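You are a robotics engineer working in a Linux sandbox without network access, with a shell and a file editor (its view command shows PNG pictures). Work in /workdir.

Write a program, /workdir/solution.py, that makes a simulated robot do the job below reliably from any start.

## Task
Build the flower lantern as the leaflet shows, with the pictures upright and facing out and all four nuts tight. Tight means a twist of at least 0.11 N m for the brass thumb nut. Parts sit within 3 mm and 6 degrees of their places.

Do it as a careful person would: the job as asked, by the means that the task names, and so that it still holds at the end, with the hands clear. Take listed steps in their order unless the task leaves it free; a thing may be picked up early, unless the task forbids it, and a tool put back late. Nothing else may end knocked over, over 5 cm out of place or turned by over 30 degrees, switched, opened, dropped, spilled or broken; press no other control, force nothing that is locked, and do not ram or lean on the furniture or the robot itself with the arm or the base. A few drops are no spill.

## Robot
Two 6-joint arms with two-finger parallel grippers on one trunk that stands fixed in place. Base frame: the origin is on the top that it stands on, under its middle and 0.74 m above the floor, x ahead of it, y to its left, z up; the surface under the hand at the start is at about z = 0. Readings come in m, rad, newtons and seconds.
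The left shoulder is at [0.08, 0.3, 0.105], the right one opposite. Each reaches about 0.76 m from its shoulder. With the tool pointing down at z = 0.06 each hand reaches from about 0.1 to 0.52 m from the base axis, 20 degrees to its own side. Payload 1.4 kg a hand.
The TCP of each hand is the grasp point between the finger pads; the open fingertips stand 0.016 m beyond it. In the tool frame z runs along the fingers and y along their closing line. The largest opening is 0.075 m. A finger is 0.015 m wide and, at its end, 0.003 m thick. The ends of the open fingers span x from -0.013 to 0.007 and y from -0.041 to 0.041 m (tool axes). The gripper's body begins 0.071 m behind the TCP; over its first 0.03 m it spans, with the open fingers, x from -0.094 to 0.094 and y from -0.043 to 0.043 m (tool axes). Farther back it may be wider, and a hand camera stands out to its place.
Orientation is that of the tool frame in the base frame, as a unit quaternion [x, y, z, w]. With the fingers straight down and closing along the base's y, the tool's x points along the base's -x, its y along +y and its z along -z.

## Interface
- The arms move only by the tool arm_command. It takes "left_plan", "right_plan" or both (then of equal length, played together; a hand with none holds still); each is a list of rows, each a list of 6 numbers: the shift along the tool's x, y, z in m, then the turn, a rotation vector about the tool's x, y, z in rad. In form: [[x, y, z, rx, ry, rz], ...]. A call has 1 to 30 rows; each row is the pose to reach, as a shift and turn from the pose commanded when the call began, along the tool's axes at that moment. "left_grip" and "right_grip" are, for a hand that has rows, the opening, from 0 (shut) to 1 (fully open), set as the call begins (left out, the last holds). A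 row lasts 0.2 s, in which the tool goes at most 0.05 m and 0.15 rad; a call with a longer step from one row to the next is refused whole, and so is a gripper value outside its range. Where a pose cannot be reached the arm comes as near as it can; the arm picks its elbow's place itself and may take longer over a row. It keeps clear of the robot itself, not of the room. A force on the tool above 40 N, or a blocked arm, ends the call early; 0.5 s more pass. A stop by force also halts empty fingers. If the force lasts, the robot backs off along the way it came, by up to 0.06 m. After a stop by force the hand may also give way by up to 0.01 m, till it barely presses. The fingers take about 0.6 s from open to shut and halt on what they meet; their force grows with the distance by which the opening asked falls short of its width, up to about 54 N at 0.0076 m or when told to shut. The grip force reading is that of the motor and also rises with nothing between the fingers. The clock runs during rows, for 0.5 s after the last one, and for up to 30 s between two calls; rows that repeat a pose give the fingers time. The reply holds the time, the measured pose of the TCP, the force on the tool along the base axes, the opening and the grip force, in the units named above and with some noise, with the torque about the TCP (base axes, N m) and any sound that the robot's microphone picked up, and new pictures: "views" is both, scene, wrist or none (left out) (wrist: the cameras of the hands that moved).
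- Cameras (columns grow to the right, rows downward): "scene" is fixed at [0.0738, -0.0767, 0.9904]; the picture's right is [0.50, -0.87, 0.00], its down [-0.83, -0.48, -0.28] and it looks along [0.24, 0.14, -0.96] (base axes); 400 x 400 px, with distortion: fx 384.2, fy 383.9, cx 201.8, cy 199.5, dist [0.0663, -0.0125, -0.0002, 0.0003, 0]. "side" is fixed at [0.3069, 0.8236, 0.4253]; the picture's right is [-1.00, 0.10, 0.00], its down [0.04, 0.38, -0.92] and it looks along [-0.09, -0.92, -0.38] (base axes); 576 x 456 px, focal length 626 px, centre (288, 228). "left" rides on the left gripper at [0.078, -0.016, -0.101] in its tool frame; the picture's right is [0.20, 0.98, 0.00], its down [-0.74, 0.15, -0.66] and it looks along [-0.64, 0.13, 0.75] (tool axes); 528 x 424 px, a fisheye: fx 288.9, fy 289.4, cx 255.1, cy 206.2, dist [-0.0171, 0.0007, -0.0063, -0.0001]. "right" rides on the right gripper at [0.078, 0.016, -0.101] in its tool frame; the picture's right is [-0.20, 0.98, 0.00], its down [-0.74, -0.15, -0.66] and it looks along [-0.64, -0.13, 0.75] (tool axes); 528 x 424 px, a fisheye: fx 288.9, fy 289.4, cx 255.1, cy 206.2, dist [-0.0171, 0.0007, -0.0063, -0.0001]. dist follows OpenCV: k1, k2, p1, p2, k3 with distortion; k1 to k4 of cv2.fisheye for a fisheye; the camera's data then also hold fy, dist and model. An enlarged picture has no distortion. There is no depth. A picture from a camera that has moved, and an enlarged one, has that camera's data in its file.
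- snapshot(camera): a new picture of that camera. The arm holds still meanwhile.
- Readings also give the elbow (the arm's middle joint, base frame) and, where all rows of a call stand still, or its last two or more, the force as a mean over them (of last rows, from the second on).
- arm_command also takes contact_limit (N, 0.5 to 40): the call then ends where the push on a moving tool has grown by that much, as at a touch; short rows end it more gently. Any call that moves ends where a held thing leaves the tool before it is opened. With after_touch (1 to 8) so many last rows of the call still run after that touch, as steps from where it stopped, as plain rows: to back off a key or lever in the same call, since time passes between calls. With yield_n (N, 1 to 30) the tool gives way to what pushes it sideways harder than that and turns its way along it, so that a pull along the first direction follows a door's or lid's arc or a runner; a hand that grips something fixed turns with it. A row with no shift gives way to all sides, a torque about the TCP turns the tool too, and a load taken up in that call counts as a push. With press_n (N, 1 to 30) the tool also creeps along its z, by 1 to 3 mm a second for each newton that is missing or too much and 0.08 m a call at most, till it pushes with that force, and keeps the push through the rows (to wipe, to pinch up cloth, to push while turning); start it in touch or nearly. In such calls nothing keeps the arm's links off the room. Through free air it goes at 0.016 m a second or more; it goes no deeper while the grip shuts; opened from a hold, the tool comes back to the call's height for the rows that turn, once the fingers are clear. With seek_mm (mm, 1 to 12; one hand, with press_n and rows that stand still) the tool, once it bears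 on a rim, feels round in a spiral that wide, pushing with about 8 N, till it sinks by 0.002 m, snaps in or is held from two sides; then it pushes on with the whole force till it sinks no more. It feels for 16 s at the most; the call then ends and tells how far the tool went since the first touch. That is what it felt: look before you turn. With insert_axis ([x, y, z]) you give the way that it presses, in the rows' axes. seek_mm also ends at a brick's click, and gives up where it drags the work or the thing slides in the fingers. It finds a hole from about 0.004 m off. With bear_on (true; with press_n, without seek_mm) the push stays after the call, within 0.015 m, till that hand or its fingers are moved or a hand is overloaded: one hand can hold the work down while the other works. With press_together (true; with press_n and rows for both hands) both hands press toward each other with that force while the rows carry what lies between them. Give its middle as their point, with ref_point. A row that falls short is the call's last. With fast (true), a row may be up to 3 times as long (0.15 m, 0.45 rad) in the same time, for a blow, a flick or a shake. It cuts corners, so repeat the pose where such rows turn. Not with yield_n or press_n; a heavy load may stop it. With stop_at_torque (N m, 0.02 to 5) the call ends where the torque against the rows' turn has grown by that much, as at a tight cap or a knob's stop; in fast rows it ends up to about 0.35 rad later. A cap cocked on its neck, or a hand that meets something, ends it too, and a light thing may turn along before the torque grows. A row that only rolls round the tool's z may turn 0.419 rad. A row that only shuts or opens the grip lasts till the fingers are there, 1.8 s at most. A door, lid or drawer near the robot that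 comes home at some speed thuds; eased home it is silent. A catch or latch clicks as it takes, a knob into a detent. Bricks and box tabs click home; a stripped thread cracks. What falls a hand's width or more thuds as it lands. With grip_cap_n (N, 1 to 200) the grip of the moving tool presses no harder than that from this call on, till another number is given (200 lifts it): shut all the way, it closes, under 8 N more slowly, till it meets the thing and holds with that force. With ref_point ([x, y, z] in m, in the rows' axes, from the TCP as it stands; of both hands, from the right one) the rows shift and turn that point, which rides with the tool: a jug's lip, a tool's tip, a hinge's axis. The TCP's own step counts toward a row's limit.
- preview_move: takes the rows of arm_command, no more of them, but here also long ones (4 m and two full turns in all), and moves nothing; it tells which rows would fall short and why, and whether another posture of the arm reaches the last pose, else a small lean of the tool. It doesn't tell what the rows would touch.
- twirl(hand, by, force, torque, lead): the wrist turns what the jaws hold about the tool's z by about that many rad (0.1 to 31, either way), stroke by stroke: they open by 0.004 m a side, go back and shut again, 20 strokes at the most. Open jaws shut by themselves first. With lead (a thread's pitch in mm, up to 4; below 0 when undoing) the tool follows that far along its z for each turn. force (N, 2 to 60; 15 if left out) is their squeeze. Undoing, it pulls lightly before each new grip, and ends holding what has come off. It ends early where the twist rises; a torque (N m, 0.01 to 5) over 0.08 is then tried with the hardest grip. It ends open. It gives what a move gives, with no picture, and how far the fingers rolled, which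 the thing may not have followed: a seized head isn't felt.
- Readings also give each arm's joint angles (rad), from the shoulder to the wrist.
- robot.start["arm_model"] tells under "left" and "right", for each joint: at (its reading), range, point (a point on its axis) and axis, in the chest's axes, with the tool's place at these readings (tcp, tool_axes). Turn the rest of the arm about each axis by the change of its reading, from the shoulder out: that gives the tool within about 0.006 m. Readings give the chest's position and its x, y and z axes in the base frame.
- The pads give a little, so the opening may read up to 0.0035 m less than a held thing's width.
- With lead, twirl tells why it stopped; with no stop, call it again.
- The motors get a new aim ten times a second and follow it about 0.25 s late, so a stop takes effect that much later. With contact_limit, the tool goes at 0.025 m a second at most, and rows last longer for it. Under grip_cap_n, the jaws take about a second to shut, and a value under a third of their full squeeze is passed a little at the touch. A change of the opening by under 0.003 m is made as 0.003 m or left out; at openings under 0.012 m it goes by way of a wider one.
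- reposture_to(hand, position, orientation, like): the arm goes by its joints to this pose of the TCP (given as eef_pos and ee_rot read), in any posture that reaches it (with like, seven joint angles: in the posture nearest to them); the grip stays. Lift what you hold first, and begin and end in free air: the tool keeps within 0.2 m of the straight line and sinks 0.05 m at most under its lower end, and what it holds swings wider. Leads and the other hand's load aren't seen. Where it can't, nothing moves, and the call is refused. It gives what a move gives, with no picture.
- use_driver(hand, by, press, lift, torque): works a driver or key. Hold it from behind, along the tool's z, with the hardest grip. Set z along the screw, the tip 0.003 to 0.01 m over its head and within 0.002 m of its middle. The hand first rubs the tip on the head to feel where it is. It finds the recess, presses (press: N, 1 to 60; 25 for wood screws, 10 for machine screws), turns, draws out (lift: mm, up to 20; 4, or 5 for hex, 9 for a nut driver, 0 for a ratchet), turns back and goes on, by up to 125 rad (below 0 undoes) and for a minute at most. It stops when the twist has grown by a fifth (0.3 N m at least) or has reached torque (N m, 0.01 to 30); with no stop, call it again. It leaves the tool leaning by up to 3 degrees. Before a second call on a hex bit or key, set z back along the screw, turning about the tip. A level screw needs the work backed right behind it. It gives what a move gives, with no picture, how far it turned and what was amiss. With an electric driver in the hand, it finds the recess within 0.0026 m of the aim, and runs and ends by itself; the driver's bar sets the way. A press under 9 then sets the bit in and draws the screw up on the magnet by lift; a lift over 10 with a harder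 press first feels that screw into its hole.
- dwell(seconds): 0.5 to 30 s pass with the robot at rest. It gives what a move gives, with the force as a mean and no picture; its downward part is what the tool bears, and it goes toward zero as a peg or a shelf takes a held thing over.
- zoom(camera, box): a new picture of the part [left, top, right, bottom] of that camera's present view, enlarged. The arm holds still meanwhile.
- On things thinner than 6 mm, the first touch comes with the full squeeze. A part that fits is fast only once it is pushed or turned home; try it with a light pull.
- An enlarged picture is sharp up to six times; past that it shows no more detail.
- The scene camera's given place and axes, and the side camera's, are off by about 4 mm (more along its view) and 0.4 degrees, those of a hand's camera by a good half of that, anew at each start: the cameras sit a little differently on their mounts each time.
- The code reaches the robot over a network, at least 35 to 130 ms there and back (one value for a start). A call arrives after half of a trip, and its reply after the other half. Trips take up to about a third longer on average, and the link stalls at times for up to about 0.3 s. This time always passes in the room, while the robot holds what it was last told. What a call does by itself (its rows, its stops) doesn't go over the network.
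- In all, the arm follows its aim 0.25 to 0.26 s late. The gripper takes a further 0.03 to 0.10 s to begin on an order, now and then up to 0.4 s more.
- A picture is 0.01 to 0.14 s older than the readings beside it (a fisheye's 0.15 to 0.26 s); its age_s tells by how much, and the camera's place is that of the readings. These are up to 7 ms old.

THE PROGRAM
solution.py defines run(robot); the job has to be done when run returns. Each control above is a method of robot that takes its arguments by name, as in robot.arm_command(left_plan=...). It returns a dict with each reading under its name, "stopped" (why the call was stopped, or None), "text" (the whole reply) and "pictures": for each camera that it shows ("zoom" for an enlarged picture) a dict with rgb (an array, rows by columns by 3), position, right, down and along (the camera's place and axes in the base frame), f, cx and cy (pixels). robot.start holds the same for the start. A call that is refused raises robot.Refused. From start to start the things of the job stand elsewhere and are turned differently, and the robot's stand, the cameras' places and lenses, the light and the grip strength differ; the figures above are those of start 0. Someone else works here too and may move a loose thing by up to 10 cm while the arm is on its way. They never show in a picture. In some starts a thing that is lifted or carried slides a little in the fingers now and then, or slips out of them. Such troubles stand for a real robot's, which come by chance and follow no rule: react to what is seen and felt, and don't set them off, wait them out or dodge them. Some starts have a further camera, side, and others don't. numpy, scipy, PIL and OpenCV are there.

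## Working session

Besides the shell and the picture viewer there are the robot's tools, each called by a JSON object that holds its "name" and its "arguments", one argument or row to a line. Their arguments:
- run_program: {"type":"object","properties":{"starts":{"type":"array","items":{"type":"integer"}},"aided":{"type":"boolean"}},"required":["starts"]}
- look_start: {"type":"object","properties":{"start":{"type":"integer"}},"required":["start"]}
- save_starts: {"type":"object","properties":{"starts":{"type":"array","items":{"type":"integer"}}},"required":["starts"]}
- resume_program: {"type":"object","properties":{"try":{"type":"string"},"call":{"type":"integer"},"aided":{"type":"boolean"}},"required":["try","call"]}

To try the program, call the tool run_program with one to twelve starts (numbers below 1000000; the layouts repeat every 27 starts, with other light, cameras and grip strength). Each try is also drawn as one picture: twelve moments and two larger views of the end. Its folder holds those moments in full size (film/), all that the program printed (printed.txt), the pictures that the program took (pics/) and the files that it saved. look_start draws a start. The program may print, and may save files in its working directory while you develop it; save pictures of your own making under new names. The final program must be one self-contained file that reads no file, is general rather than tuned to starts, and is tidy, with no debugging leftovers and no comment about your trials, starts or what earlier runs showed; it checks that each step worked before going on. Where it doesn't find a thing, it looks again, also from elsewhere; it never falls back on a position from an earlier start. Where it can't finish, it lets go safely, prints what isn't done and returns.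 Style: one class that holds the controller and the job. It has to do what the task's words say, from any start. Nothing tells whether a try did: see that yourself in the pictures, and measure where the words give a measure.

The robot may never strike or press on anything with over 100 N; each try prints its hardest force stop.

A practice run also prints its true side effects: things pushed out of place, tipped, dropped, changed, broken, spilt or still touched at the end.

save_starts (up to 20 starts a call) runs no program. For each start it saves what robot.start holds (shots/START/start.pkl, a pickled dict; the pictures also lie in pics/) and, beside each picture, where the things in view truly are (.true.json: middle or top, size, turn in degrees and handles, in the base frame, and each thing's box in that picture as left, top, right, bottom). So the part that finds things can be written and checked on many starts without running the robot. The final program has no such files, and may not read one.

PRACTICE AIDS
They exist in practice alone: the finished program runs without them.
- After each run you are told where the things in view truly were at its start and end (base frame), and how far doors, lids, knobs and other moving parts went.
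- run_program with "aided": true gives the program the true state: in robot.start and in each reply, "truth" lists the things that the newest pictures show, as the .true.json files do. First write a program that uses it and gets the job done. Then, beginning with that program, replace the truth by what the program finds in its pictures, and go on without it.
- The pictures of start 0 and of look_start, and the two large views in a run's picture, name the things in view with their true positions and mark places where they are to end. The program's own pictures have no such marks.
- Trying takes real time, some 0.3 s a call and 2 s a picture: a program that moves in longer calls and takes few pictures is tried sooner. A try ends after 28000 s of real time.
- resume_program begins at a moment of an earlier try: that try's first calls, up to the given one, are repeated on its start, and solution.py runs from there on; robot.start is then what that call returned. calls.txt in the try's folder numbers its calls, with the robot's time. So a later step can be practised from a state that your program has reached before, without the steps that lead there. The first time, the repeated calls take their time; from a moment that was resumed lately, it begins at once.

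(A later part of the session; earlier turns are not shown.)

{"name": "run_program", "arguments": {
  "starts": [1000,1001,1003,1007,1010,1012,1018,1019,1021,1024]
}}

```text
start 1000: the program ran to its end; ended at 1421 s after 1097 calls; force stops 0; side effects: none; picture: runs/046_start1000/film.png
truly, at the start (base frame, m): lantern base middle [0.434, -0.24, 0.077], turned 108.0 degrees; battery candle middle [0.488, -0.535, 0.04], turned -152.0 degrees; grooved corner post middle [0.269, -0.125, 0.06], turned -90.0 degrees; grooved corner post middle [0.333, -0.125, 0.06], turned -90.0 degrees; grooved corner post middle [0.397, -0.125, 0.06], turned -90.0 degrees; grooved corner post middle [0.461, -0.125, 0.06], turned -90.0 degrees; flower panel middle [0.272, -0.025, 0.056], turned -90.0 degrees; flower panel middle [0.336, -0.025, 0.056], turned -90.0 degrees; flower panel middle [0.4, -0.025, 0.056], turned -90.0 degrees; flower panel middle [0.464, -0.025, 0.056], turned -90.0 degrees; lantern top frame middle [0.425, -0.41, 0.022], turned -90.0 degrees; lantern roof middle [0.157, -0.559, 0.021], turned 1.0 degrees; brass thumb nut middle [0.366, -0.499, 0.016], turned 36.0 degrees; brass thumb nut middle [0.319, -0.28, 0.016], turned -49.0 degrees; brass thumb nut middle [0.261, -0.36, 0.016], turned 90.0 degrees; brass thumb nut middle [0.154, -0.432, 0.007], turned -19.0 degrees
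truly, at the end (base frame, m): lantern base middle [0.365, -0.225, 0.077], turned 16.0 degrees; battery candle middle [0.364, -0.225, 0.056], turned 118.0 degrees; grooved corner post middle [0.395, -0.169, 0.076], turned -164.0 degrees; grooved corner post middle [0.309, -0.193, 0.076], turned -164.0 degrees; grooved corner post middle [0.42, -0.256, 0.076], turned -164.0 degrees; grooved corner post middle [0.333, -0.281, 0.076], turned -164.0 degrees; flower panel middle [0.408, -0.212, 0.079], turned 106.0 degrees; flower panel middle [0.376, -0.269, 0.079], turned 16.0 degrees; flower panel middle [0.321, -0.237, 0.079], turned -75.0 degrees; flower panel middle [0.352, -0.181, 0.079], turned -164.0 degrees; lantern top frame middle [0.364, -0.224, 0.131], turned -74.0 degrees; lantern roof middle [0.157, -0.559, 0.021], turned 1.0 degrees; brass thumb nut middle [0.401, -0.38, 0.017], turned 64.0 degrees; brass thumb nut middle [0.396, -0.169, 0.142], turned 3.0 degrees; brass thumb nut middle [0.334, -0.28, 0.142], turned 109.0 degrees; brass thumb nut middle [0.309, -0.194, 0.142], turned 53.0 degrees
Trying again: the right hand was stopped on its way
Trying again: no nut can be brought to its place
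Trying again: no nut can be brought to its place
Trying again: the nut is not where it was
Trying again: no nut can be brought to its place
Trying again: no nut can be brought to its place
Trying again: no nut can be brought to its place
Trying again: no nut can be brought to its place
Trying again: no nut can be brought to its place
Trying again: no nut can be brought to its place
Trying again: the nut is not where it was
Giving up: the same step keeps failing
Not done: nut, roof

start 1001: the program ran to its end; ended at 1578 s after 1079 calls; force stops 0; side effects: none; picture: runs/046_start1001/film.png
truly, at the start (base frame, m): lantern base middle [0.365, 0.065, 0.077], turned -111.0 degrees; battery candle middle [0.393, -0.214, 0.04], turned -180.0 degrees; grooved corner post middle [0.269, 0.175, 0.06], turned -90.0 degrees; grooved corner post middle [0.333, 0.175, 0.06], turned -90.0 degrees; grooved corner post middle [0.397, 0.175, 0.06], turned -90.0 degrees; grooved corner post middle [0.461, 0.175, 0.06], turned -90.0 degrees; flower panel middle [0.272, 0.275, 0.056], turned -90.0 degrees; flower panel middle [0.336, 0.275, 0.056], turned -90.0 degrees; flower panel middle [0.4, 0.275, 0.056], turned -90.0 degrees; flower panel middle [0.464, 0.275, 0.056], turned -90.0 degrees; lantern top frame middle [0.425, -0.11, 0.022], turned -90.0 degrees; lantern roof middle [0.257, -0.167, 0.03], turned 145.0 degrees; brass thumb nut middle [0.313, -0.06, 0.016], turned 90.0 degrees; brass thumb nut middle [0.5, 0.012, 0.016], turned -56.0 degrees; brass thumb nut middle [0.261, -0.06, 0.016], turned 90.0 degrees; brass thumb nut middle [0.308, -0.289, 0.007], turned 154.0 degrees
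truly, at the end (base frame, m): lantern base middle [0.307, 0.064, 0.077], turned -117.0 degrees; battery candle middle [0.308, 0.064, 0.056], turned -177.0 degrees; grooved corner post middle [0.287, 0.124, 0.076], turned -118.0 degrees; grooved corner post middle [0.246, 0.043, 0.076], turned -116.0 degrees; grooved corner post middle [0.368, 0.084, 0.076], turned -117.0 degrees; grooved corner post middle [0.327, 0.003, 0.076], turned -117.0 degrees; flower panel middle [0.286, 0.023, 0.079], turned -27.0 degrees; flower panel middle [0.327, 0.104, 0.079], turned 154.0 degrees; flower panel middle [0.266, 0.084, 0.079], turned -117.0 degrees; flower panel middle [0.347, 0.044, 0.079], turned 63.0 degrees; lantern top frame middle [0.307, 0.064, 0.131], turned -117.0 degrees; lantern roof middle [0.306, 0.064, 0.148], turned 153.0 degrees; brass thumb nut middle [0.246, 0.044, 0.142], turned -13.0 degrees; brass thumb nut middle [0.327, 0.003, 0.142], turned -113.0 degrees; brass thumb nut middle [0.287, 0.124, 0.142], turned -22.0 degrees; brass thumb nut middle [0.367, 0.083, 0.142], turned 51.0 degrees
Trying again: the lantern is not where it was
Trying again: the lantern is not where it was
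Trying again: the lantern is not where it was
The lantern is built.

start 1003: the program ran to its end; ended at 1092 s after 764 calls; force stops 0; side effects: none; picture: runs/046_start1003/film.png
truly, at the start (base frame, m): lantern base middle [0.265, 0.133, 0.077], turned -80.0 degrees; battery candle middle [0.406, -0.164, 0.04], turned -90.0 degrees; grooved corner post middle [0.237, 0.232, 0.06], turned -90.0 degrees; grooved corner post middle [0.301, 0.233, 0.06], turned -90.0 degrees; grooved corner post middle [0.365, 0.233, 0.06], turned -90.0 degrees; grooved corner post middle [0.429, 0.233, 0.06], turned -90.0 degrees; flower panel middle [0.239, 0.332, 0.056], turned -90.0 degrees; flower panel middle [0.303, 0.333, 0.056], turned -90.0 degrees; flower panel middle [0.367, 0.333, 0.056], turned -90.0 degrees; flower panel middle [0.431, 0.333, 0.056], turned -90.0 degrees; lantern top frame middle [0.395, -0.052, 0.022], turned -90.0 degrees; lantern roof middle [0.231, -0.107, 0.03], turned 65.0 degrees; brass thumb nut middle [0.389, 0.037, 0.016], turned 118.0 degrees; brass thumb nut middle [0.437, 0.147, 0.016], turned 30.0 degrees; brass thumb nut middle [0.231, -0.003, 0.016], turned 90.0 degrees; brass thumb nut middle [0.155, -0.104, 0.007], turned -81.0 degrees
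truly, at the end (base frame, m): lantern base middle [0.276, 0.119, 0.077], turned -132.0 degrees; battery candle middle [0.276, 0.119, 0.056], turned -100.0 degrees; grooved corner post middle [0.212, 0.116, 0.076], turned -134.0 degrees; grooved corner post middle [0.339, 0.121, 0.076], turned -132.0 degrees; grooved corner post middle [0.278, 0.055, 0.076], turned 140.0 degrees; grooved corner post middle [0.273, 0.183, 0.076], turned -132.0 degrees; flower panel middle [0.307, 0.152, 0.079], turned 137.0 degrees; flower panel middle [0.242, 0.149, 0.079], turned -132.0 degrees; flower panel middle [0.308, 0.089, 0.079], turned 47.0 degrees; flower panel middle [0.245, 0.085, 0.079], turned -43.0 degrees; lantern top frame middle [0.276, 0.12, 0.131], turned -42.0 degrees; lantern roof middle [0.276, 0.119, 0.148], turned 48.0 degrees; brass thumb nut middle [0.278, 0.056, 0.142], turned 79.0 degrees; brass thumb nut middle [0.339, 0.122, 0.142], turned -19.0 degrees; brass thumb nut middle [0.212, 0.116, 0.142], turned 57.0 degrees; brass thumb nut middle [0.273, 0.183, 0.142], turned -78.0 degrees
Trying again: the roof is not where it was
The lantern is built.

start 1007: the program ran to its end; ended at 1070 s after 787 calls; force stops 0; side effects: none; picture: runs/046_start1007/film.png
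truly, at the start (base frame, m): lantern base middle [0.366, -0.249, 0.077], turned -92.0 degrees; battery candle middle [0.36, -0.505, 0.04], turned 123.0 degrees; grooved corner post middle [0.271, -0.12, 0.06], turned -91.0 degrees; grooved corner post middle [0.335, -0.121, 0.06], turned -91.0 degrees; grooved corner post middle [0.399, -0.122, 0.06], turned -91.0 degrees; grooved corner post middle [0.463, -0.123, 0.06], turned -91.0 degrees; flower panel middle [0.275, -0.02, 0.056], turned -91.0 degrees; flower panel middle [0.339, -0.021, 0.056], turned -91.0 degrees; flower panel middle [0.403, -0.022, 0.056], turned -91.0 degrees; flower panel middle [0.467, -0.023, 0.056], turned -91.0 degrees; lantern top frame middle [0.453, -0.398, 0.022], turned -95.0 degrees; lantern roof middle [0.257, -0.57, 0.027], turned 24.0 degrees; brass thumb nut middle [0.477, -0.299, 0.016], turned -75.0 degrees; brass thumb nut middle [0.328, -0.435, 0.016], turned -109.0 degrees; brass thumb nut middle [0.285, -0.352, 0.016], turned 59.0 degrees; brass thumb nut middle [0.227, -0.447, 0.016], turned -155.0 degrees
truly, at the end (base frame, m): lantern base middle [0.343, -0.226, 0.077], turned 33.0 degrees; battery candle middle [0.342, -0.226, 0.056], turned -112.0 degrees; grooved corner post middle [0.356, -0.162, 0.076], turned 33.0 degrees; grooved corner post middle [0.406, -0.238, 0.076], turned 33.0 degrees; grooved corner post middle [0.281, -0.212, 0.076], turned 33.0 degrees; grooved corner post middle [0.33, -0.288, 0.076], turned 33.0 degrees; flower panel middle [0.305, -0.25, 0.079], turned -58.0 degrees; flower panel middle [0.368, -0.263, 0.079], turned 35.0 degrees; flower panel middle [0.381, -0.2, 0.079], turned 123.0 degrees; flower panel middle [0.319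, -0.187, 0.079], turned -147.0 degrees; lantern top frame middle [0.344, -0.226, 0.131], turned -57.0 degrees; lantern roof middle [0.344, -0.226, 0.148], turned 123.0 degrees; brass thumb nut middle [0.406, -0.238, 0.142], turned -154.0 degrees; brass thumb nut middle [0.33, -0.288, 0.142], turned 173.0 degrees; brass thumb nut middle [0.356, -0.163, 0.142], turned 90.0 degrees; brass thumb nut middle [0.281, -0.213, 0.142], turned -91.0 degrees
Trying again: the nut is not where it was
The lantern is built.

start 1010: the program ran to its end; ended at 1203 s after 853 calls; force stops 0; side effects: none; picture: runs/046_start1010/film.png
truly, at the start (base frame, m): lantern base middle [0.367, -0.152, 0.077], turned -87.0 degrees; battery candle middle [0.362, -0.429, 0.04], turned -140.0 degrees; grooved corner post middle [0.265, -0.031, 0.06], turned -87.0 degrees; grooved corner post middle [0.329, -0.028, 0.06], turned -87.0 degrees; grooved corner post middle [0.393, -0.025, 0.06], turned -87.0 degrees; grooved corner post middle [0.457, -0.022, 0.06], turned -87.0 degrees; flower panel middle [0.263, 0.069, 0.056], turned -87.0 degrees; flower panel middle [0.327, 0.072, 0.056], turned -87.0 degrees; flower panel middle [0.391, 0.075, 0.056], turned -87.0 degrees; flower panel middle [0.455, 0.078, 0.056], turned -87.0 degrees; lantern top frame middle [0.434, -0.309, 0.022], turned -87.0 degrees; lantern roof middle [0.275, -0.433, 0.03], turned 61.0 degrees; brass thumb nut middle [0.481, -0.121, 0.016], turned -99.0 degrees; brass thumb nut middle [0.48, -0.192, 0.016], turned -117.0 degrees; brass thumb nut middle [0.266, -0.204, 0.016], turned 106.0 degrees; brass thumb nut middle [0.289, -0.354, 0.016], turned -34.0 degrees
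truly, at the end (base frame, m): lantern base middle [0.333, -0.155, 0.077], turned 78.0 degrees; battery candle middle [0.332, -0.155, 0.056], turned 89.0 degrees; grooved corner post middle [0.386, -0.12, 0.076], turned -12.0 degrees; grooved corner post middle [0.298, -0.102, 0.076], turned 78.0 degrees; grooved corner post middle [0.368, -0.209, 0.076], turned 79.0 degrees; grooved corner post middle [0.279, -0.189, 0.076], turned 78.0 degrees; flower panel middle [0.323, -0.199, 0.079], turned -13.0 degrees; flower panel middle [0.377, -0.164, 0.079], turned 79.0 degrees; flower panel middle [0.288, -0.146, 0.079], turned -102.0 degrees; flower panel middle [0.341, -0.11, 0.079], turned 168.0 degrees; lantern top frame middle [0.334, -0.155, 0.131], turned -102.0 degrees; lantern roof middle [0.333, -0.155, 0.148], turned 168.0 degrees; brass thumb nut middle [0.386, -0.121, 0.142], turned -86.0 degrees; brass thumb nut middle [0.298, -0.102, 0.142], turned -143.0 degrees; brass thumb nut middle [0.279, -0.19, 0.142], turned 139.0 degrees; brass thumb nut middle [0.367, -0.209, 0.142], turned -36.0 degrees
Trying again: the nut is not where it was
The lantern is built.

start 1012: the program ran to its end; ended at 1128 s after 856 calls; force stops 0; side effects: none; picture: runs/046_start1012/film.png
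truly, at the start (base frame, m): lantern base middle [0.42, -0.239, 0.077], turned -108.0 degrees; battery candle middle [0.435, -0.522, 0.04], turned -90.0 degrees; grooved corner post middle [0.269, -0.125, 0.06], turned -90.0 degrees; grooved corner post middle [0.333, -0.125, 0.06], turned -90.0 degrees; grooved corner post middle [0.397, -0.125, 0.06], turned -90.0 degrees; grooved corner post middle [0.461, -0.125, 0.06], turned -90.0 degrees; flower panel middle [0.272, -0.025, 0.056], turned -90.0 degrees; flower panel middle [0.336, -0.025, 0.056], turned -90.0 degrees; flower panel middle [0.4, -0.025, 0.056], turned -90.0 degrees; flower panel middle [0.464, -0.025, 0.056], turned -90.0 degrees; lantern top frame middle [0.448, -0.412, 0.022], turned -71.0 degrees; lantern roof middle [0.262, -0.586, 0.026], turned 113.0 degrees; brass thumb nut middle [0.307, -0.281, 0.016], turned -71.0 degrees; brass thumb nut middle [0.488, -0.523, 0.016], turned -136.0 degrees; brass thumb nut middle [0.288, -0.335, 0.016], turned 127.0 degrees; brass thumb nut middle [0.147, -0.426, 0.007], turned -121.0 degrees
truly, at the end (base frame, m): lantern base middle [0.375, -0.248, 0.077], turned 62.0 degrees; battery candle middle [0.374, -0.249, 0.056], turned 139.0 degrees; grooved corner post middle [0.436, -0.229, 0.076], turned 62.0 degrees; grooved corner post middle [0.356, -0.187, 0.076], turned 62.0 degrees; grooved corner post middle [0.394, -0.309, 0.076], turned 64.0 degrees; grooved corner post middle [0.314, -0.268, 0.076], turned 63.0 degrees; flower panel middle [0.354, -0.289, 0.079], turned -28.0 degrees; flower panel middle [0.415, -0.269, 0.079], turned 62.0 degrees; flower panel middle [0.396, -0.209, 0.079], turned 152.0 degrees; flower panel middle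 [0.335, -0.228, 0.079], turned -117.0 degrees; lantern top frame middle [0.374, -0.249, 0.131], turned -118.0 degrees; lantern roof middle [0.374, -0.25, 0.148], turned 152.0 degrees; brass thumb nut middle [0.394, -0.309, 0.142], turned -23.0 degrees; brass thumb nut middle [0.436, -0.229, 0.142], turned -96.0 degrees; brass thumb nut middle [0.356, -0.188, 0.142], turned 151.0 degrees; brass thumb nut middle [0.314, -0.267, 0.142], turned -74.0 degrees
The lantern is built.

start 1018: the program ran to its end; ended at 1143 s after 800 calls; force stops 0; side effects: none; picture: runs/046_start1018/film.png
truly, at the start (base frame, m): lantern base middle [0.354, 0.11, 0.077], turned 100.0 degrees; battery candle middle [0.397, -0.155, 0.04], turned 169.0 degrees; grooved corner post middle [0.269, 0.225, 0.06], turned -90.0 degrees; grooved corner post middle [0.333, 0.225, 0.06], turned -90.0 degrees; grooved corner post middle [0.397, 0.225, 0.06], turned -90.0 degrees; grooved corner post middle [0.461, 0.225, 0.06], turned -90.0 degrees; flower panel middle [0.272, 0.325, 0.056], turned -90.0 degrees; flower panel middle [0.336, 0.325, 0.056], turned -90.0 degrees; flower panel middle [0.4, 0.325, 0.056], turned -90.0 degrees; flower panel middle [0.464, 0.325, 0.056], turned -90.0 degrees; lantern top frame middle [0.425, -0.06, 0.022], turned -90.0 degrees; lantern roof middle [0.309, -0.226, 0.027], turned 136.0 degrees; brass thumb nut middle [0.332, 0.004, 0.016], turned -160.0 degrees; brass thumb nut middle [0.327, -0.093, 0.016], turned 114.0 degrees; brass thumb nut middle [0.261, -0.01, 0.016], turned 90.0 degrees; brass thumb nut middle [0.29, -0.136, 0.016], turned -131.0 degrees
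truly, at the end (base frame, m): lantern base middle [0.325, 0.126, 0.077], turned 99.0 degrees; battery candle middle [0.325, 0.127, 0.056], turned -152.0 degrees; grooved corner post middle [0.362, 0.177, 0.076], turned -80.0 degrees; grooved corner post middle [0.288, 0.074, 0.076], turned -171.0 degrees; grooved corner post middle [0.274, 0.163, 0.076], turned -80.0 degrees; grooved corner post middle [0.376, 0.089, 0.076], turned -81.0 degrees; flower panel middle [0.318, 0.17, 0.079], turned -171.0 degrees; flower panel middle [0.281, 0.119, 0.079], turned -81.0 degrees; flower panel middle [0.369, 0.133, 0.079], turned 99.0 degrees; flower panel middle [0.332, 0.082, 0.079], turned 10.0 degrees; lantern top frame middle [0.324, 0.127, 0.131], turned -81.0 degrees; lantern roof middle [0.325, 0.126, 0.148], turned -171.0 degrees; brass thumb nut middle [0.376, 0.089, 0.142], turned 165.0 degrees; brass thumb nut middle [0.287, 0.074, 0.142], turned 80.0 degrees; brass thumb nut middle [0.362, 0.177, 0.142], turned 93.0 degrees; brass thumb nut middle [0.273, 0.163, 0.142], turned -100.0 degrees
The lantern is built.

start 1019: the program ran to its end; ended at 1227 s after 954 calls; force stops 0; side effects: none; picture: runs/046_start1019/film.png
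truly, at the start (base frame, m): lantern base middle [0.365, 0.1, 0.077], turned -90.0 degrees; battery candle middle [0.475, 0.042, 0.04], turned -15.0 degrees; grooved corner post middle [0.269, 0.225, 0.06], turned -90.0 degrees; grooved corner post middle [0.333, 0.225, 0.06], turned -90.0 degrees; grooved corner post middle [0.397, 0.225, 0.06], turned -90.0 degrees; grooved corner post middle [0.461, 0.225, 0.06], turned -90.0 degrees; flower panel middle [0.272, 0.325, 0.056], turned -90.0 degrees; flower panel middle [0.336, 0.325, 0.056], turned -90.0 degrees; flower panel middle [0.4, 0.325, 0.056], turned -90.0 degrees; flower panel middle [0.464, 0.325, 0.056], turned -90.0 degrees; lantern top frame middle [0.449, -0.163, 0.017], turned 88.0 degrees; lantern roof middle [0.207, -0.082, 0.026], turned -11.0 degrees; brass thumb nut middle [0.442, -0.064, 0.016], turned 135.0 degrees; brass thumb nut middle [0.299, -0.146, 0.016], turned 7.0 degrees; brass thumb nut middle [0.258, 0.018, 0.016], turned -114.0 degrees; brass thumb nut middle [0.287, -0.247, 0.007], turned -3.0 degrees
truly, at the end (base frame, m): lantern base middle [0.366, 0.133, 0.077], turned -47.0 degrees; battery candle middle [0.366, 0.133, 0.056], turned 13.0 degrees; grooved corner post middle [0.302, 0.135, 0.076], turned -47.0 degrees; grooved corner post middle [0.368, 0.197, 0.076], turned -48.0 degrees; grooved corner post middle [0.429, 0.13, 0.076], turned -47.0 degrees; grooved corner post middle [0.363, 0.069, 0.076], turned -47.0 degrees; flower panel middle [0.335, 0.165, 0.079], turned -137.0 degrees; flower panel middle [0.396, 0.099, 0.079], turned 43.0 degrees; flower panel middle [0.399, 0.162, 0.079], turned 132.0 degrees; flower panel middle [0.333, 0.102, 0.079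], turned -48.0 degrees; lantern top frame middle [0.365, 0.133, 0.131], turned 133.0 degrees; lantern roof middle [0.365, 0.133, 0.148], turned 41.0 degrees; brass thumb nut middle [0.429, 0.13, 0.142], turned 141.0 degrees; brass thumb nut middle [0.363, 0.069, 0.142], turned -37.0 degrees; brass thumb nut middle [0.302, 0.136, 0.142], turned -151.0 degrees; brass thumb nut middle [0.368, 0.197, 0.142], turned 24.0 degrees
The lantern is built.

start 1021: the program ran to its end; ended at 1252 s after 889 calls; force stops 0; side effects: none; picture: runs/046_start1021/film.png
truly, at the start (base frame, m): lantern base middle [0.393, -0.142, 0.077], turned 24.0 degrees; battery candle middle [0.483, -0.414, 0.04], turned 131.0 degrees; grooved corner post middle [0.269, -0.025, 0.06], turned -90.0 degrees; grooved corner post middle [0.333, -0.025, 0.06], turned -90.0 degrees; grooved corner post middle [0.397, -0.025, 0.06], turned -90.0 degrees; grooved corner post middle [0.461, -0.025, 0.06], turned -90.0 degrees; flower panel middle [0.272, 0.075, 0.056], turned -90.0 degrees; flower panel middle [0.336, 0.075, 0.056], turned -90.0 degrees; flower panel middle [0.4, 0.075, 0.056], turned -90.0 degrees; flower panel middle [0.464, 0.075, 0.056], turned -90.0 degrees; lantern top frame middle [0.425, -0.31, 0.022], turned -90.0 degrees; lantern roof middle [0.239, -0.387, 0.03], turned 57.0 degrees; brass thumb nut middle [0.362, -0.41, 0.016], turned 132.0 degrees; brass thumb nut middle [0.328, -0.299, 0.016], turned 151.0 degrees; brass thumb nut middle [0.267, -0.216, 0.016], turned 169.0 degrees; brass thumb nut middle [0.296, -0.478, 0.008], turned 172.0 degrees
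truly, at the end (base frame, m): lantern base middle [0.332, -0.151, 0.077], turned 126.0 degrees; battery candle middle [0.331, -0.152, 0.056], turned -131.0 degrees; grooved corner post middle [0.395, -0.16, 0.076], turned -54.0 degrees; grooved corner post middle [0.322, -0.214, 0.076], turned -54.0 degrees; grooved corner post middle [0.341, -0.087, 0.076], turned 36.0 degrees; grooved corner post middle [0.268, -0.141, 0.076], turned 36.0 degrees; flower panel middle [0.295, -0.177, 0.079], turned -54.0 degrees; flower panel middle [0.357, -0.188, 0.079], turned 37.0 degrees; flower panel middle [0.368, -0.124, 0.079], turned 127.0 degrees; flower panel middle [0.304, -0.114, 0.079], turned -144.0 degrees; lantern top frame middle [0.332, -0.15, 0.131], turned -54.0 degrees; lantern roof middle [0.331, -0.151, 0.148], turned 126.0 degrees; brass thumb nut middle [0.341, -0.088, 0.142], turned -30.0 degrees; brass thumb nut middle [0.395, -0.161, 0.142], turned 128.0 degrees; brass thumb nut middle [0.269, -0.141, 0.142], turned -164.0 degrees; brass thumb nut middle [0.322, -0.214, 0.142], turned 164.0 degrees
The lantern is built.

start 1024: the program ran to its end; ended at 1037 s after 739 calls; force stops 0; side effects: none; picture: runs/046_start1024/film.png
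truly, at the start (base frame, m): lantern base middle [0.261, 0.105, 0.077], turned 24.0 degrees; battery candle middle [0.431, 0.046, 0.04], turned -110.0 degrees; grooved corner post middle [0.219, 0.225, 0.06], turned -90.0 degrees; grooved corner post middle [0.283, 0.225, 0.06], turned -90.0 degrees; grooved corner post middle [0.347, 0.225, 0.06], turned -90.0 degrees; grooved corner post middle [0.411, 0.225, 0.06], turned -90.0 degrees; flower panel middle [0.222, 0.325, 0.056], turned -90.0 degrees; flower panel middle [0.286, 0.325, 0.056], turned -90.0 degrees; flower panel middle [0.35, 0.325, 0.056], turned -90.0 degrees; flower panel middle [0.414, 0.325, 0.056], turned -90.0 degrees; lantern top frame middle [0.375, -0.06, 0.022], turned -90.0 degrees; lantern roof middle [0.141, -0.068, 0.025], turned 40.0 degrees; brass thumb nut middle [0.445, -0.144, 0.016], turned -14.0 degrees; brass thumb nut middle [0.447, 0.155, 0.016], turned -16.0 degrees; brass thumb nut middle [0.211, -0.01, 0.016], turned 90.0 degrees; brass thumb nut middle [0.178, -0.144, 0.016], turned -110.0 degrees
truly, at the end (base frame, m): lantern base middle [0.282, 0.13, 0.077], turned -30.0 degrees; battery candle middle [0.281, 0.131, 0.056], turned -139.0 degrees; grooved corner post middle [0.22, 0.113, 0.076], turned 150.0 degrees; grooved corner post middle [0.299, 0.068, 0.076], turned 150.0 degrees; grooved corner post middle [0.266, 0.192, 0.076], turned 150.0 degrees; grooved corner post middle [0.344, 0.147, 0.076], turned 149.0 degrees; flower panel middle [0.321, 0.108, 0.079], turned 60.0 degrees; flower panel middle [0.243, 0.153, 0.079], turned -121.0 degrees; flower panel middle [0.305, 0.169, 0.079], turned 149.0 degrees; flower panel middle [0.258, 0.091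, 0.079], turned -30.0 degrees; lantern top frame middle [0.282, 0.129, 0.131], turned -119.0 degrees; lantern roof middle [0.282, 0.13, 0.148], turned 60.0 degrees; brass thumb nut middle [0.299, 0.069, 0.142], turned -83.0 degrees; brass thumb nut middle [0.221, 0.113, 0.142], turned -2.0 degrees; brass thumb nut middle [0.343, 0.147, 0.142], turned 72.0 degrees; brass thumb nut middle [0.265, 0.192, 0.142], turned -180.0 degrees
The lantern is built.
```

```bash
cd /workdir/runs/046_start1000; ls; wc -l calls.txt; sed -n '1,3p' calls.txt; cat printed.txt | head -20; grep -n -i "stop" calls.txt | head; awk 'NR%3==2' /tmp/mem.txt | awk '{print $3}' | sort -n | tail -1; sed -n '150,153p' /tmp/mem.txt; ls pics | wc -l; ls film
```

```text
calls.txt
film
film.png
pics
printed.txt
solution.py
1097 calls.txt
1 2.4 s arm_command
2 2.5 s snapshot
3 5.4 s arm_command
Trying again: the right hand was stopped on its way
Trying again: no nut can be brought to its place
Trying again: no nut can be brought to its place
Trying again: the nut is not where it was
Trying again: no nut can be brought to its place
Trying again: no nut can be brought to its place
Trying again: no nut can be brought to its place
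Trying again: no nut can be brought to its place
Trying again: no nut can be brought to its place
Trying again: no nut can be brought to its place
Trying again: the nut is not where it was
Giving up: the same step keeps failing
Not done: nut, roof
2324
4 3 200 4 3 236 4 3 199 4 3 173 4 3 237 4 3 219 4 3 212 4 3 192 4 3 215 4 3 222 
08:21:44
Mem:            3984        1909        1829          13         538        2075
4 3 150 4 3 236 4 3 199 4 3 173 4 3 237 4 3 147 4 3 212 4 3 192 4 3 215 4 3 222 
774
00_0s.png
01_45s.png
02_100s.png
03_162s.png
04_225s.png
05_349s.png
06_478s.png
07_689s.png
08_809s.png
09_998s.png
10_1167s.png
11_1421s.png
```

View /workdir/runs/046_start1000/film.png

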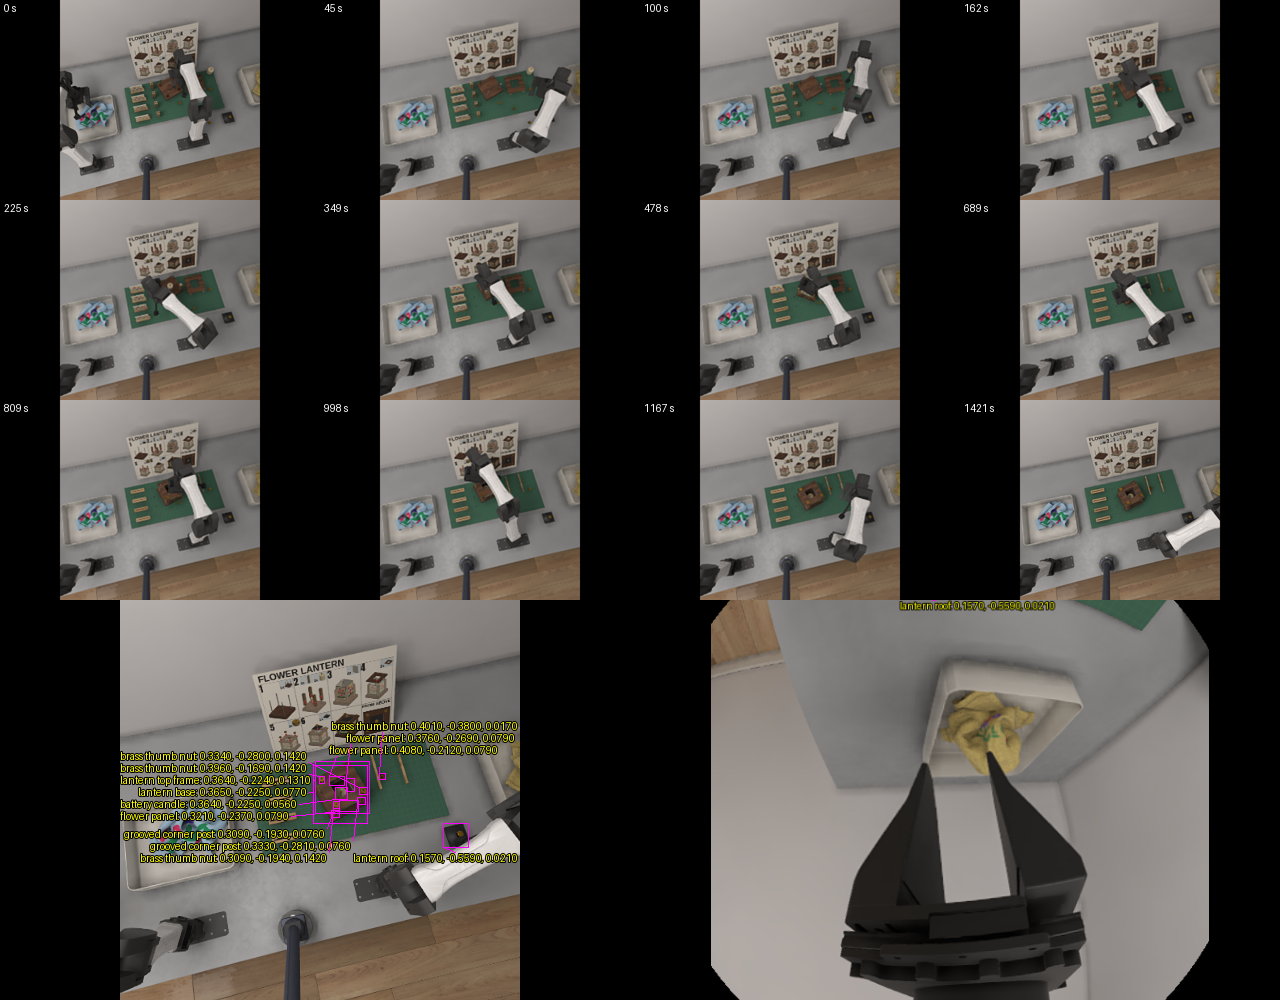

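```bash
cd /workdir; md5sum solution.py dev/bak7/solution_tidy.py; wc -l solution.py; ls runs | tail -15; cat runs/046_start1000/printed.txt; echo ----; cat runs/046_start1001/printed.txt
```

```text
7469b55627397a9df4e48d491e8bed89  solution.py
7469b55627397a9df4e48d491e8bed89  dev/bak7/solution_tidy.py
2244 solution.py
045_start190
045_start191
045_start192
045_start200
046_start1000
046_start1001
046_start1003
046_start1007
046_start1010
046_start1012
046_start1018
046_start1019
046_start1021
046_start1024
tip.pkl
Trying again: the right hand was stopped on its way
Trying again: no nut can be brought to its place
Trying again: no nut can be brought to its place
Trying again: the nut is not where it was
Trying again: no nut can be brought to its place
Trying again: no nut can be brought to its place
Trying again: no nut can be brought to its place
Trying again: no nut can be brought to its place
Trying again: no nut can be brought to its place
Trying again: no nut can be brought to its place
Trying again: the nut is not where it was
Giving up: the same step keeps failing
Not done: nut, roof
----
Trying again: the lantern is not where it was
Trying again: the lantern is not where it was
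Trying again: the lantern is not where it was
The lantern is built.
```

```bash
cd /workdir/dev; wc -l p[0-9]_*.py; cat p7_top.py
```

```text
   460 p0_head.py
   275 p1_arm.py
   247 p2_see.py
   134 p3_look.py
   309 p4_plan.py
   453 p5_job.py
   236 p6_find.py
   130 p7_top.py
  2244 total

    # ------------------------------------------------------------------ the job

    def fasten(self, nut):
        """Screws a nut tight, with the hand that is at work if that does it about as well as the other."""
        axis = (self.base.pose @ nut.seat)[:3, 3] + Z * NUT_START
        strokes = [stroke for arm in self.arms.values() if (stroke := self.plan_stroke(arm, axis))]
        if not strokes:
            raise Trouble("a nut cannot be turned where it is")
        stroke = max(strokes, key=lambda stroke: stroke.pace * (1.5 if stroke.arm is self.working else 1))
        arm, tool = stroke.arm, stroke.tools[len(stroke.tools) // 2]
        self.call_up(arm)
        if np.linalg.norm((self.tool(arm) - tool)[:3, 3]) > 0.02:
            self.travel(arm, self.above(arm, tool, 0.02), HANDLING["nut"].gape)
        self.screw(arm, nut)

    def put_back(self, arm):
        """Sets the held thing down where it was taken from."""
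        thing = arm.held
        self.call_up(arm)
        self.set_down(arm, self.reachable(arm, thing.home @ spin(2, [0, np.pi]) @ inverse(arm.in_hand)) @ arm.in_hand)
        thing.state = "lost"

    def advance(self, kind):
        """Takes the next step toward having all parts of a kind in the lantern."""
        if self.lost("base"):
            raise Trouble("the lantern's base is not found")
        for arm in self.arms.values():
            if arm.held:
                if arm.held.kind == "panel":
                    self.turn_upright(arm)
                plan = arm.held.seat is not None and arm.held.tries < 3 and self.plan_seating_held(arm)
                return self.install(plan) if plan else self.put_back(arm)
        for nut in self.placed("nut"):
            if not nut.tight:
                return self.fasten(nut)
        fallen = [thing for thing in self.things if thing.state == "fallen"]
        for part in fallen:
            plan = self.plan_scoop(part, part.pose)
            if plan and (plan.cost < 5 or not self.loose(kind)):
                return self.scoop(plan)
            if not self.loose(kind) and (plan := self.plan_slide(part)):
                return self.slide(plan)
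        for part in sorted(self.loose(kind), key=lambda thing: thing.pose[0, 3]):
            if kind in TIPPING and tilt_of(part.pose) > 30 * DEG:
                plan = self.plan_tipping(part)
                if plan:
                    return self.set_aside(plan)
                continue
            plan = self.plan_seating(part)
            awkward = not plan or plan.cost > (AWKWARD.get(kind, 9) if self.placed("panel") else 9)
            if not self.steered and (awkward or kind == "nut" and self.overreach(self.base.pose[:3, 3]) > 0.025):
                steering = self.plan_steering(part)
                if steering:
                    self.steered = True
                    return self.steer(steering)
            if plan:
                self.steered = False
                return self.install(plan)
        for part in self.loose(kind) * (kind != "panel"):
            if tilt_of(part.pose) < 30 * DEG and (plan := self.plan_relay(part)):
                return self.set_aside(plan)
        raise Trouble(f"no {kind} can be brought to its place", *(fallen + self.loose(kind))[-1:])

    def undone(self):
        """The kinds of parts that are not all in place yet, or not tight, in the leaflet's order."""
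        return [kind for kind in HANDLING
                if sum(kind != "nut" or part.tight for part in self.placed(kind)) < COUNTS[kind]]

    def make_safe(self, lost):
        """After a failed step: lets go of what has not been lifted, takes the hand clear, and notes what is lost."""
        arm = self.working
        if arm and arm.held and not (arm.held.state == "held" and self.holds(arm)):
            thing = arm.held
            thing.pose = self.held_pose(arm) if thing.state == "held" else thing.pose
            (self.base if thing.state == "placed" else thing).state = "lost"
            self.release(arm, rise=False)
        elif arm and not arm.held and arm.width < 2 * NUT:
            self.grip(arm, 2 * NUT + ROOM)
        if lost:
            lost.state = "lost"
        for candle in self.placed("candle") if self.lost("base") and len(self.placed("panel")) < 3 else []:
            candle.state = "lost"
        if arm:
            arm.shunned.append(arm.goal)
            self.rise(arm)

    def build(self):
        """Goes through the leaflet's steps; after one that fails, it goes on from what is then seen."""
        self.find_mat()
        attempts = collections.Counter()
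        while self.undone():
            stage = sum(1 + part.tight for part in self.placed())
            attempts[stage] += 1
            for arm in self.arms.values():
                arm.shunned *= attempts[stage] > 1
            if attempts[stage] > ATTEMPTS:
                raise Trouble("the same step keeps failing")
            try:
                if self.lost():
                    self.survey()
                for kind in self.undone()[:1]:
                    self.advance(kind)
            except self.failures as failure:
                print("Trying again:", failure)
                self.make_safe(getattr(failure, "lost", None))

    def clear_away(self):
        """Puts back whatever is held and takes both hands away."""
        for arm in sorted(self.arms.values(), key=lambda arm: arm is not self.working):
            try:
                if arm.held:
                    self.put_back(arm)
                self.park(arm)
            except self.failures:
                if arm.held:
                    self.release(arm, rise=False)
                self.rise(arm)

    def run(self):
        try:
            self.build()
        except self.failures as failure:
            print("Giving up:", failure)
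        self.clear_away()
        print("Not done: " + ", ".join(self.undone()) if self.undone() else "The lantern is built.")


def run(robot):
    LanternBuilder(robot).run()
```

```bash
cd /workdir/runs/046_start1000; ls; ls pics | wc -l; wc -l calls.txt; head -c 1500 calls.txt; echo; grep -n -i "stop\|block" calls.txt | head -20
```

```text
calls.txt
film
film.png
pics
printed.txt
solution.py
774
1097 calls.txt
1 2.4 s arm_command
2 2.5 s snapshot
3 5.4 s arm_command
4 7.7 s arm_command
5 7.9 s snapshot
6 10.7 s arm_command
7 10.8 s snapshot
8 16.5 s arm_command
9 16.8 s zoom
10 17.0 s zoom
11 20.0 s arm_command
12 20.3 s zoom
13 20.4 s zoom
14 23.4 s arm_command
15 23.8 s zoom
16 24.0 s zoom
17 27.3 s arm_command
18 27.6 s zoom
19 27.7 s zoom
20 31.4 s arm_command
21 31.8 s zoom
22 31.9 s zoom
23 35.0 s arm_command
24 35.4 s zoom
25 35.5 s zoom
26 38.1 s arm_command
27 38.4 s zoom
28 38.6 s zoom
29 41.2 s arm_command
30 41.5 s zoom
31 41.6 s zoom
32 45.2 s arm_command
33 45.6 s zoom
34 45.7 s zoom
35 70.4 s arm_command
36 70.8 s zoom
37 70.9 s zoom
38 76.5 s arm_command
39 76.8 s zoom
40 77.0 s zoom
41 83.1 s arm_command
42 83.4 s zoom
43 83.5 s zoom
44 89.4 s arm_command
45 89.8 s zoom
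46 89.9 s zoom
47 92.0 s arm_command
48 93.8 s arm_command
49 94.7 s arm_command
50 95.5 s arm_command
51 97.7 s arm_command
52 98.1 s zoom
53 98.2 s zoom
54 99.8 s arm_command
55 104.5 s arm_command
56 104.8 s zoom
57 104.9 s zoom
58 106.9 s arm_command
59 108.2 s arm_command
60 109.1 s arm_command
61 110.5 s arm_command
62 112.4 s arm_command
63 113.6 s arm_command
64 114.0 s zoom
65 114.1 s zoom
66 115.5 s arm_command
67 116.3 s arm_command
68 117.1 s arm_command
69 118.0 s arm_command
70 119.4 s arm_command
71 120.6 s arm_command
72 121.0 s zoom
73 121.1 s zoom
74 122.3 s arm_command
75 124.0 s arm_command
76 125.2 s arm_command
77 125.6 s zoom
78 125.7 s zoom
79 126.9 s arm_command
80 128.3 s a
```

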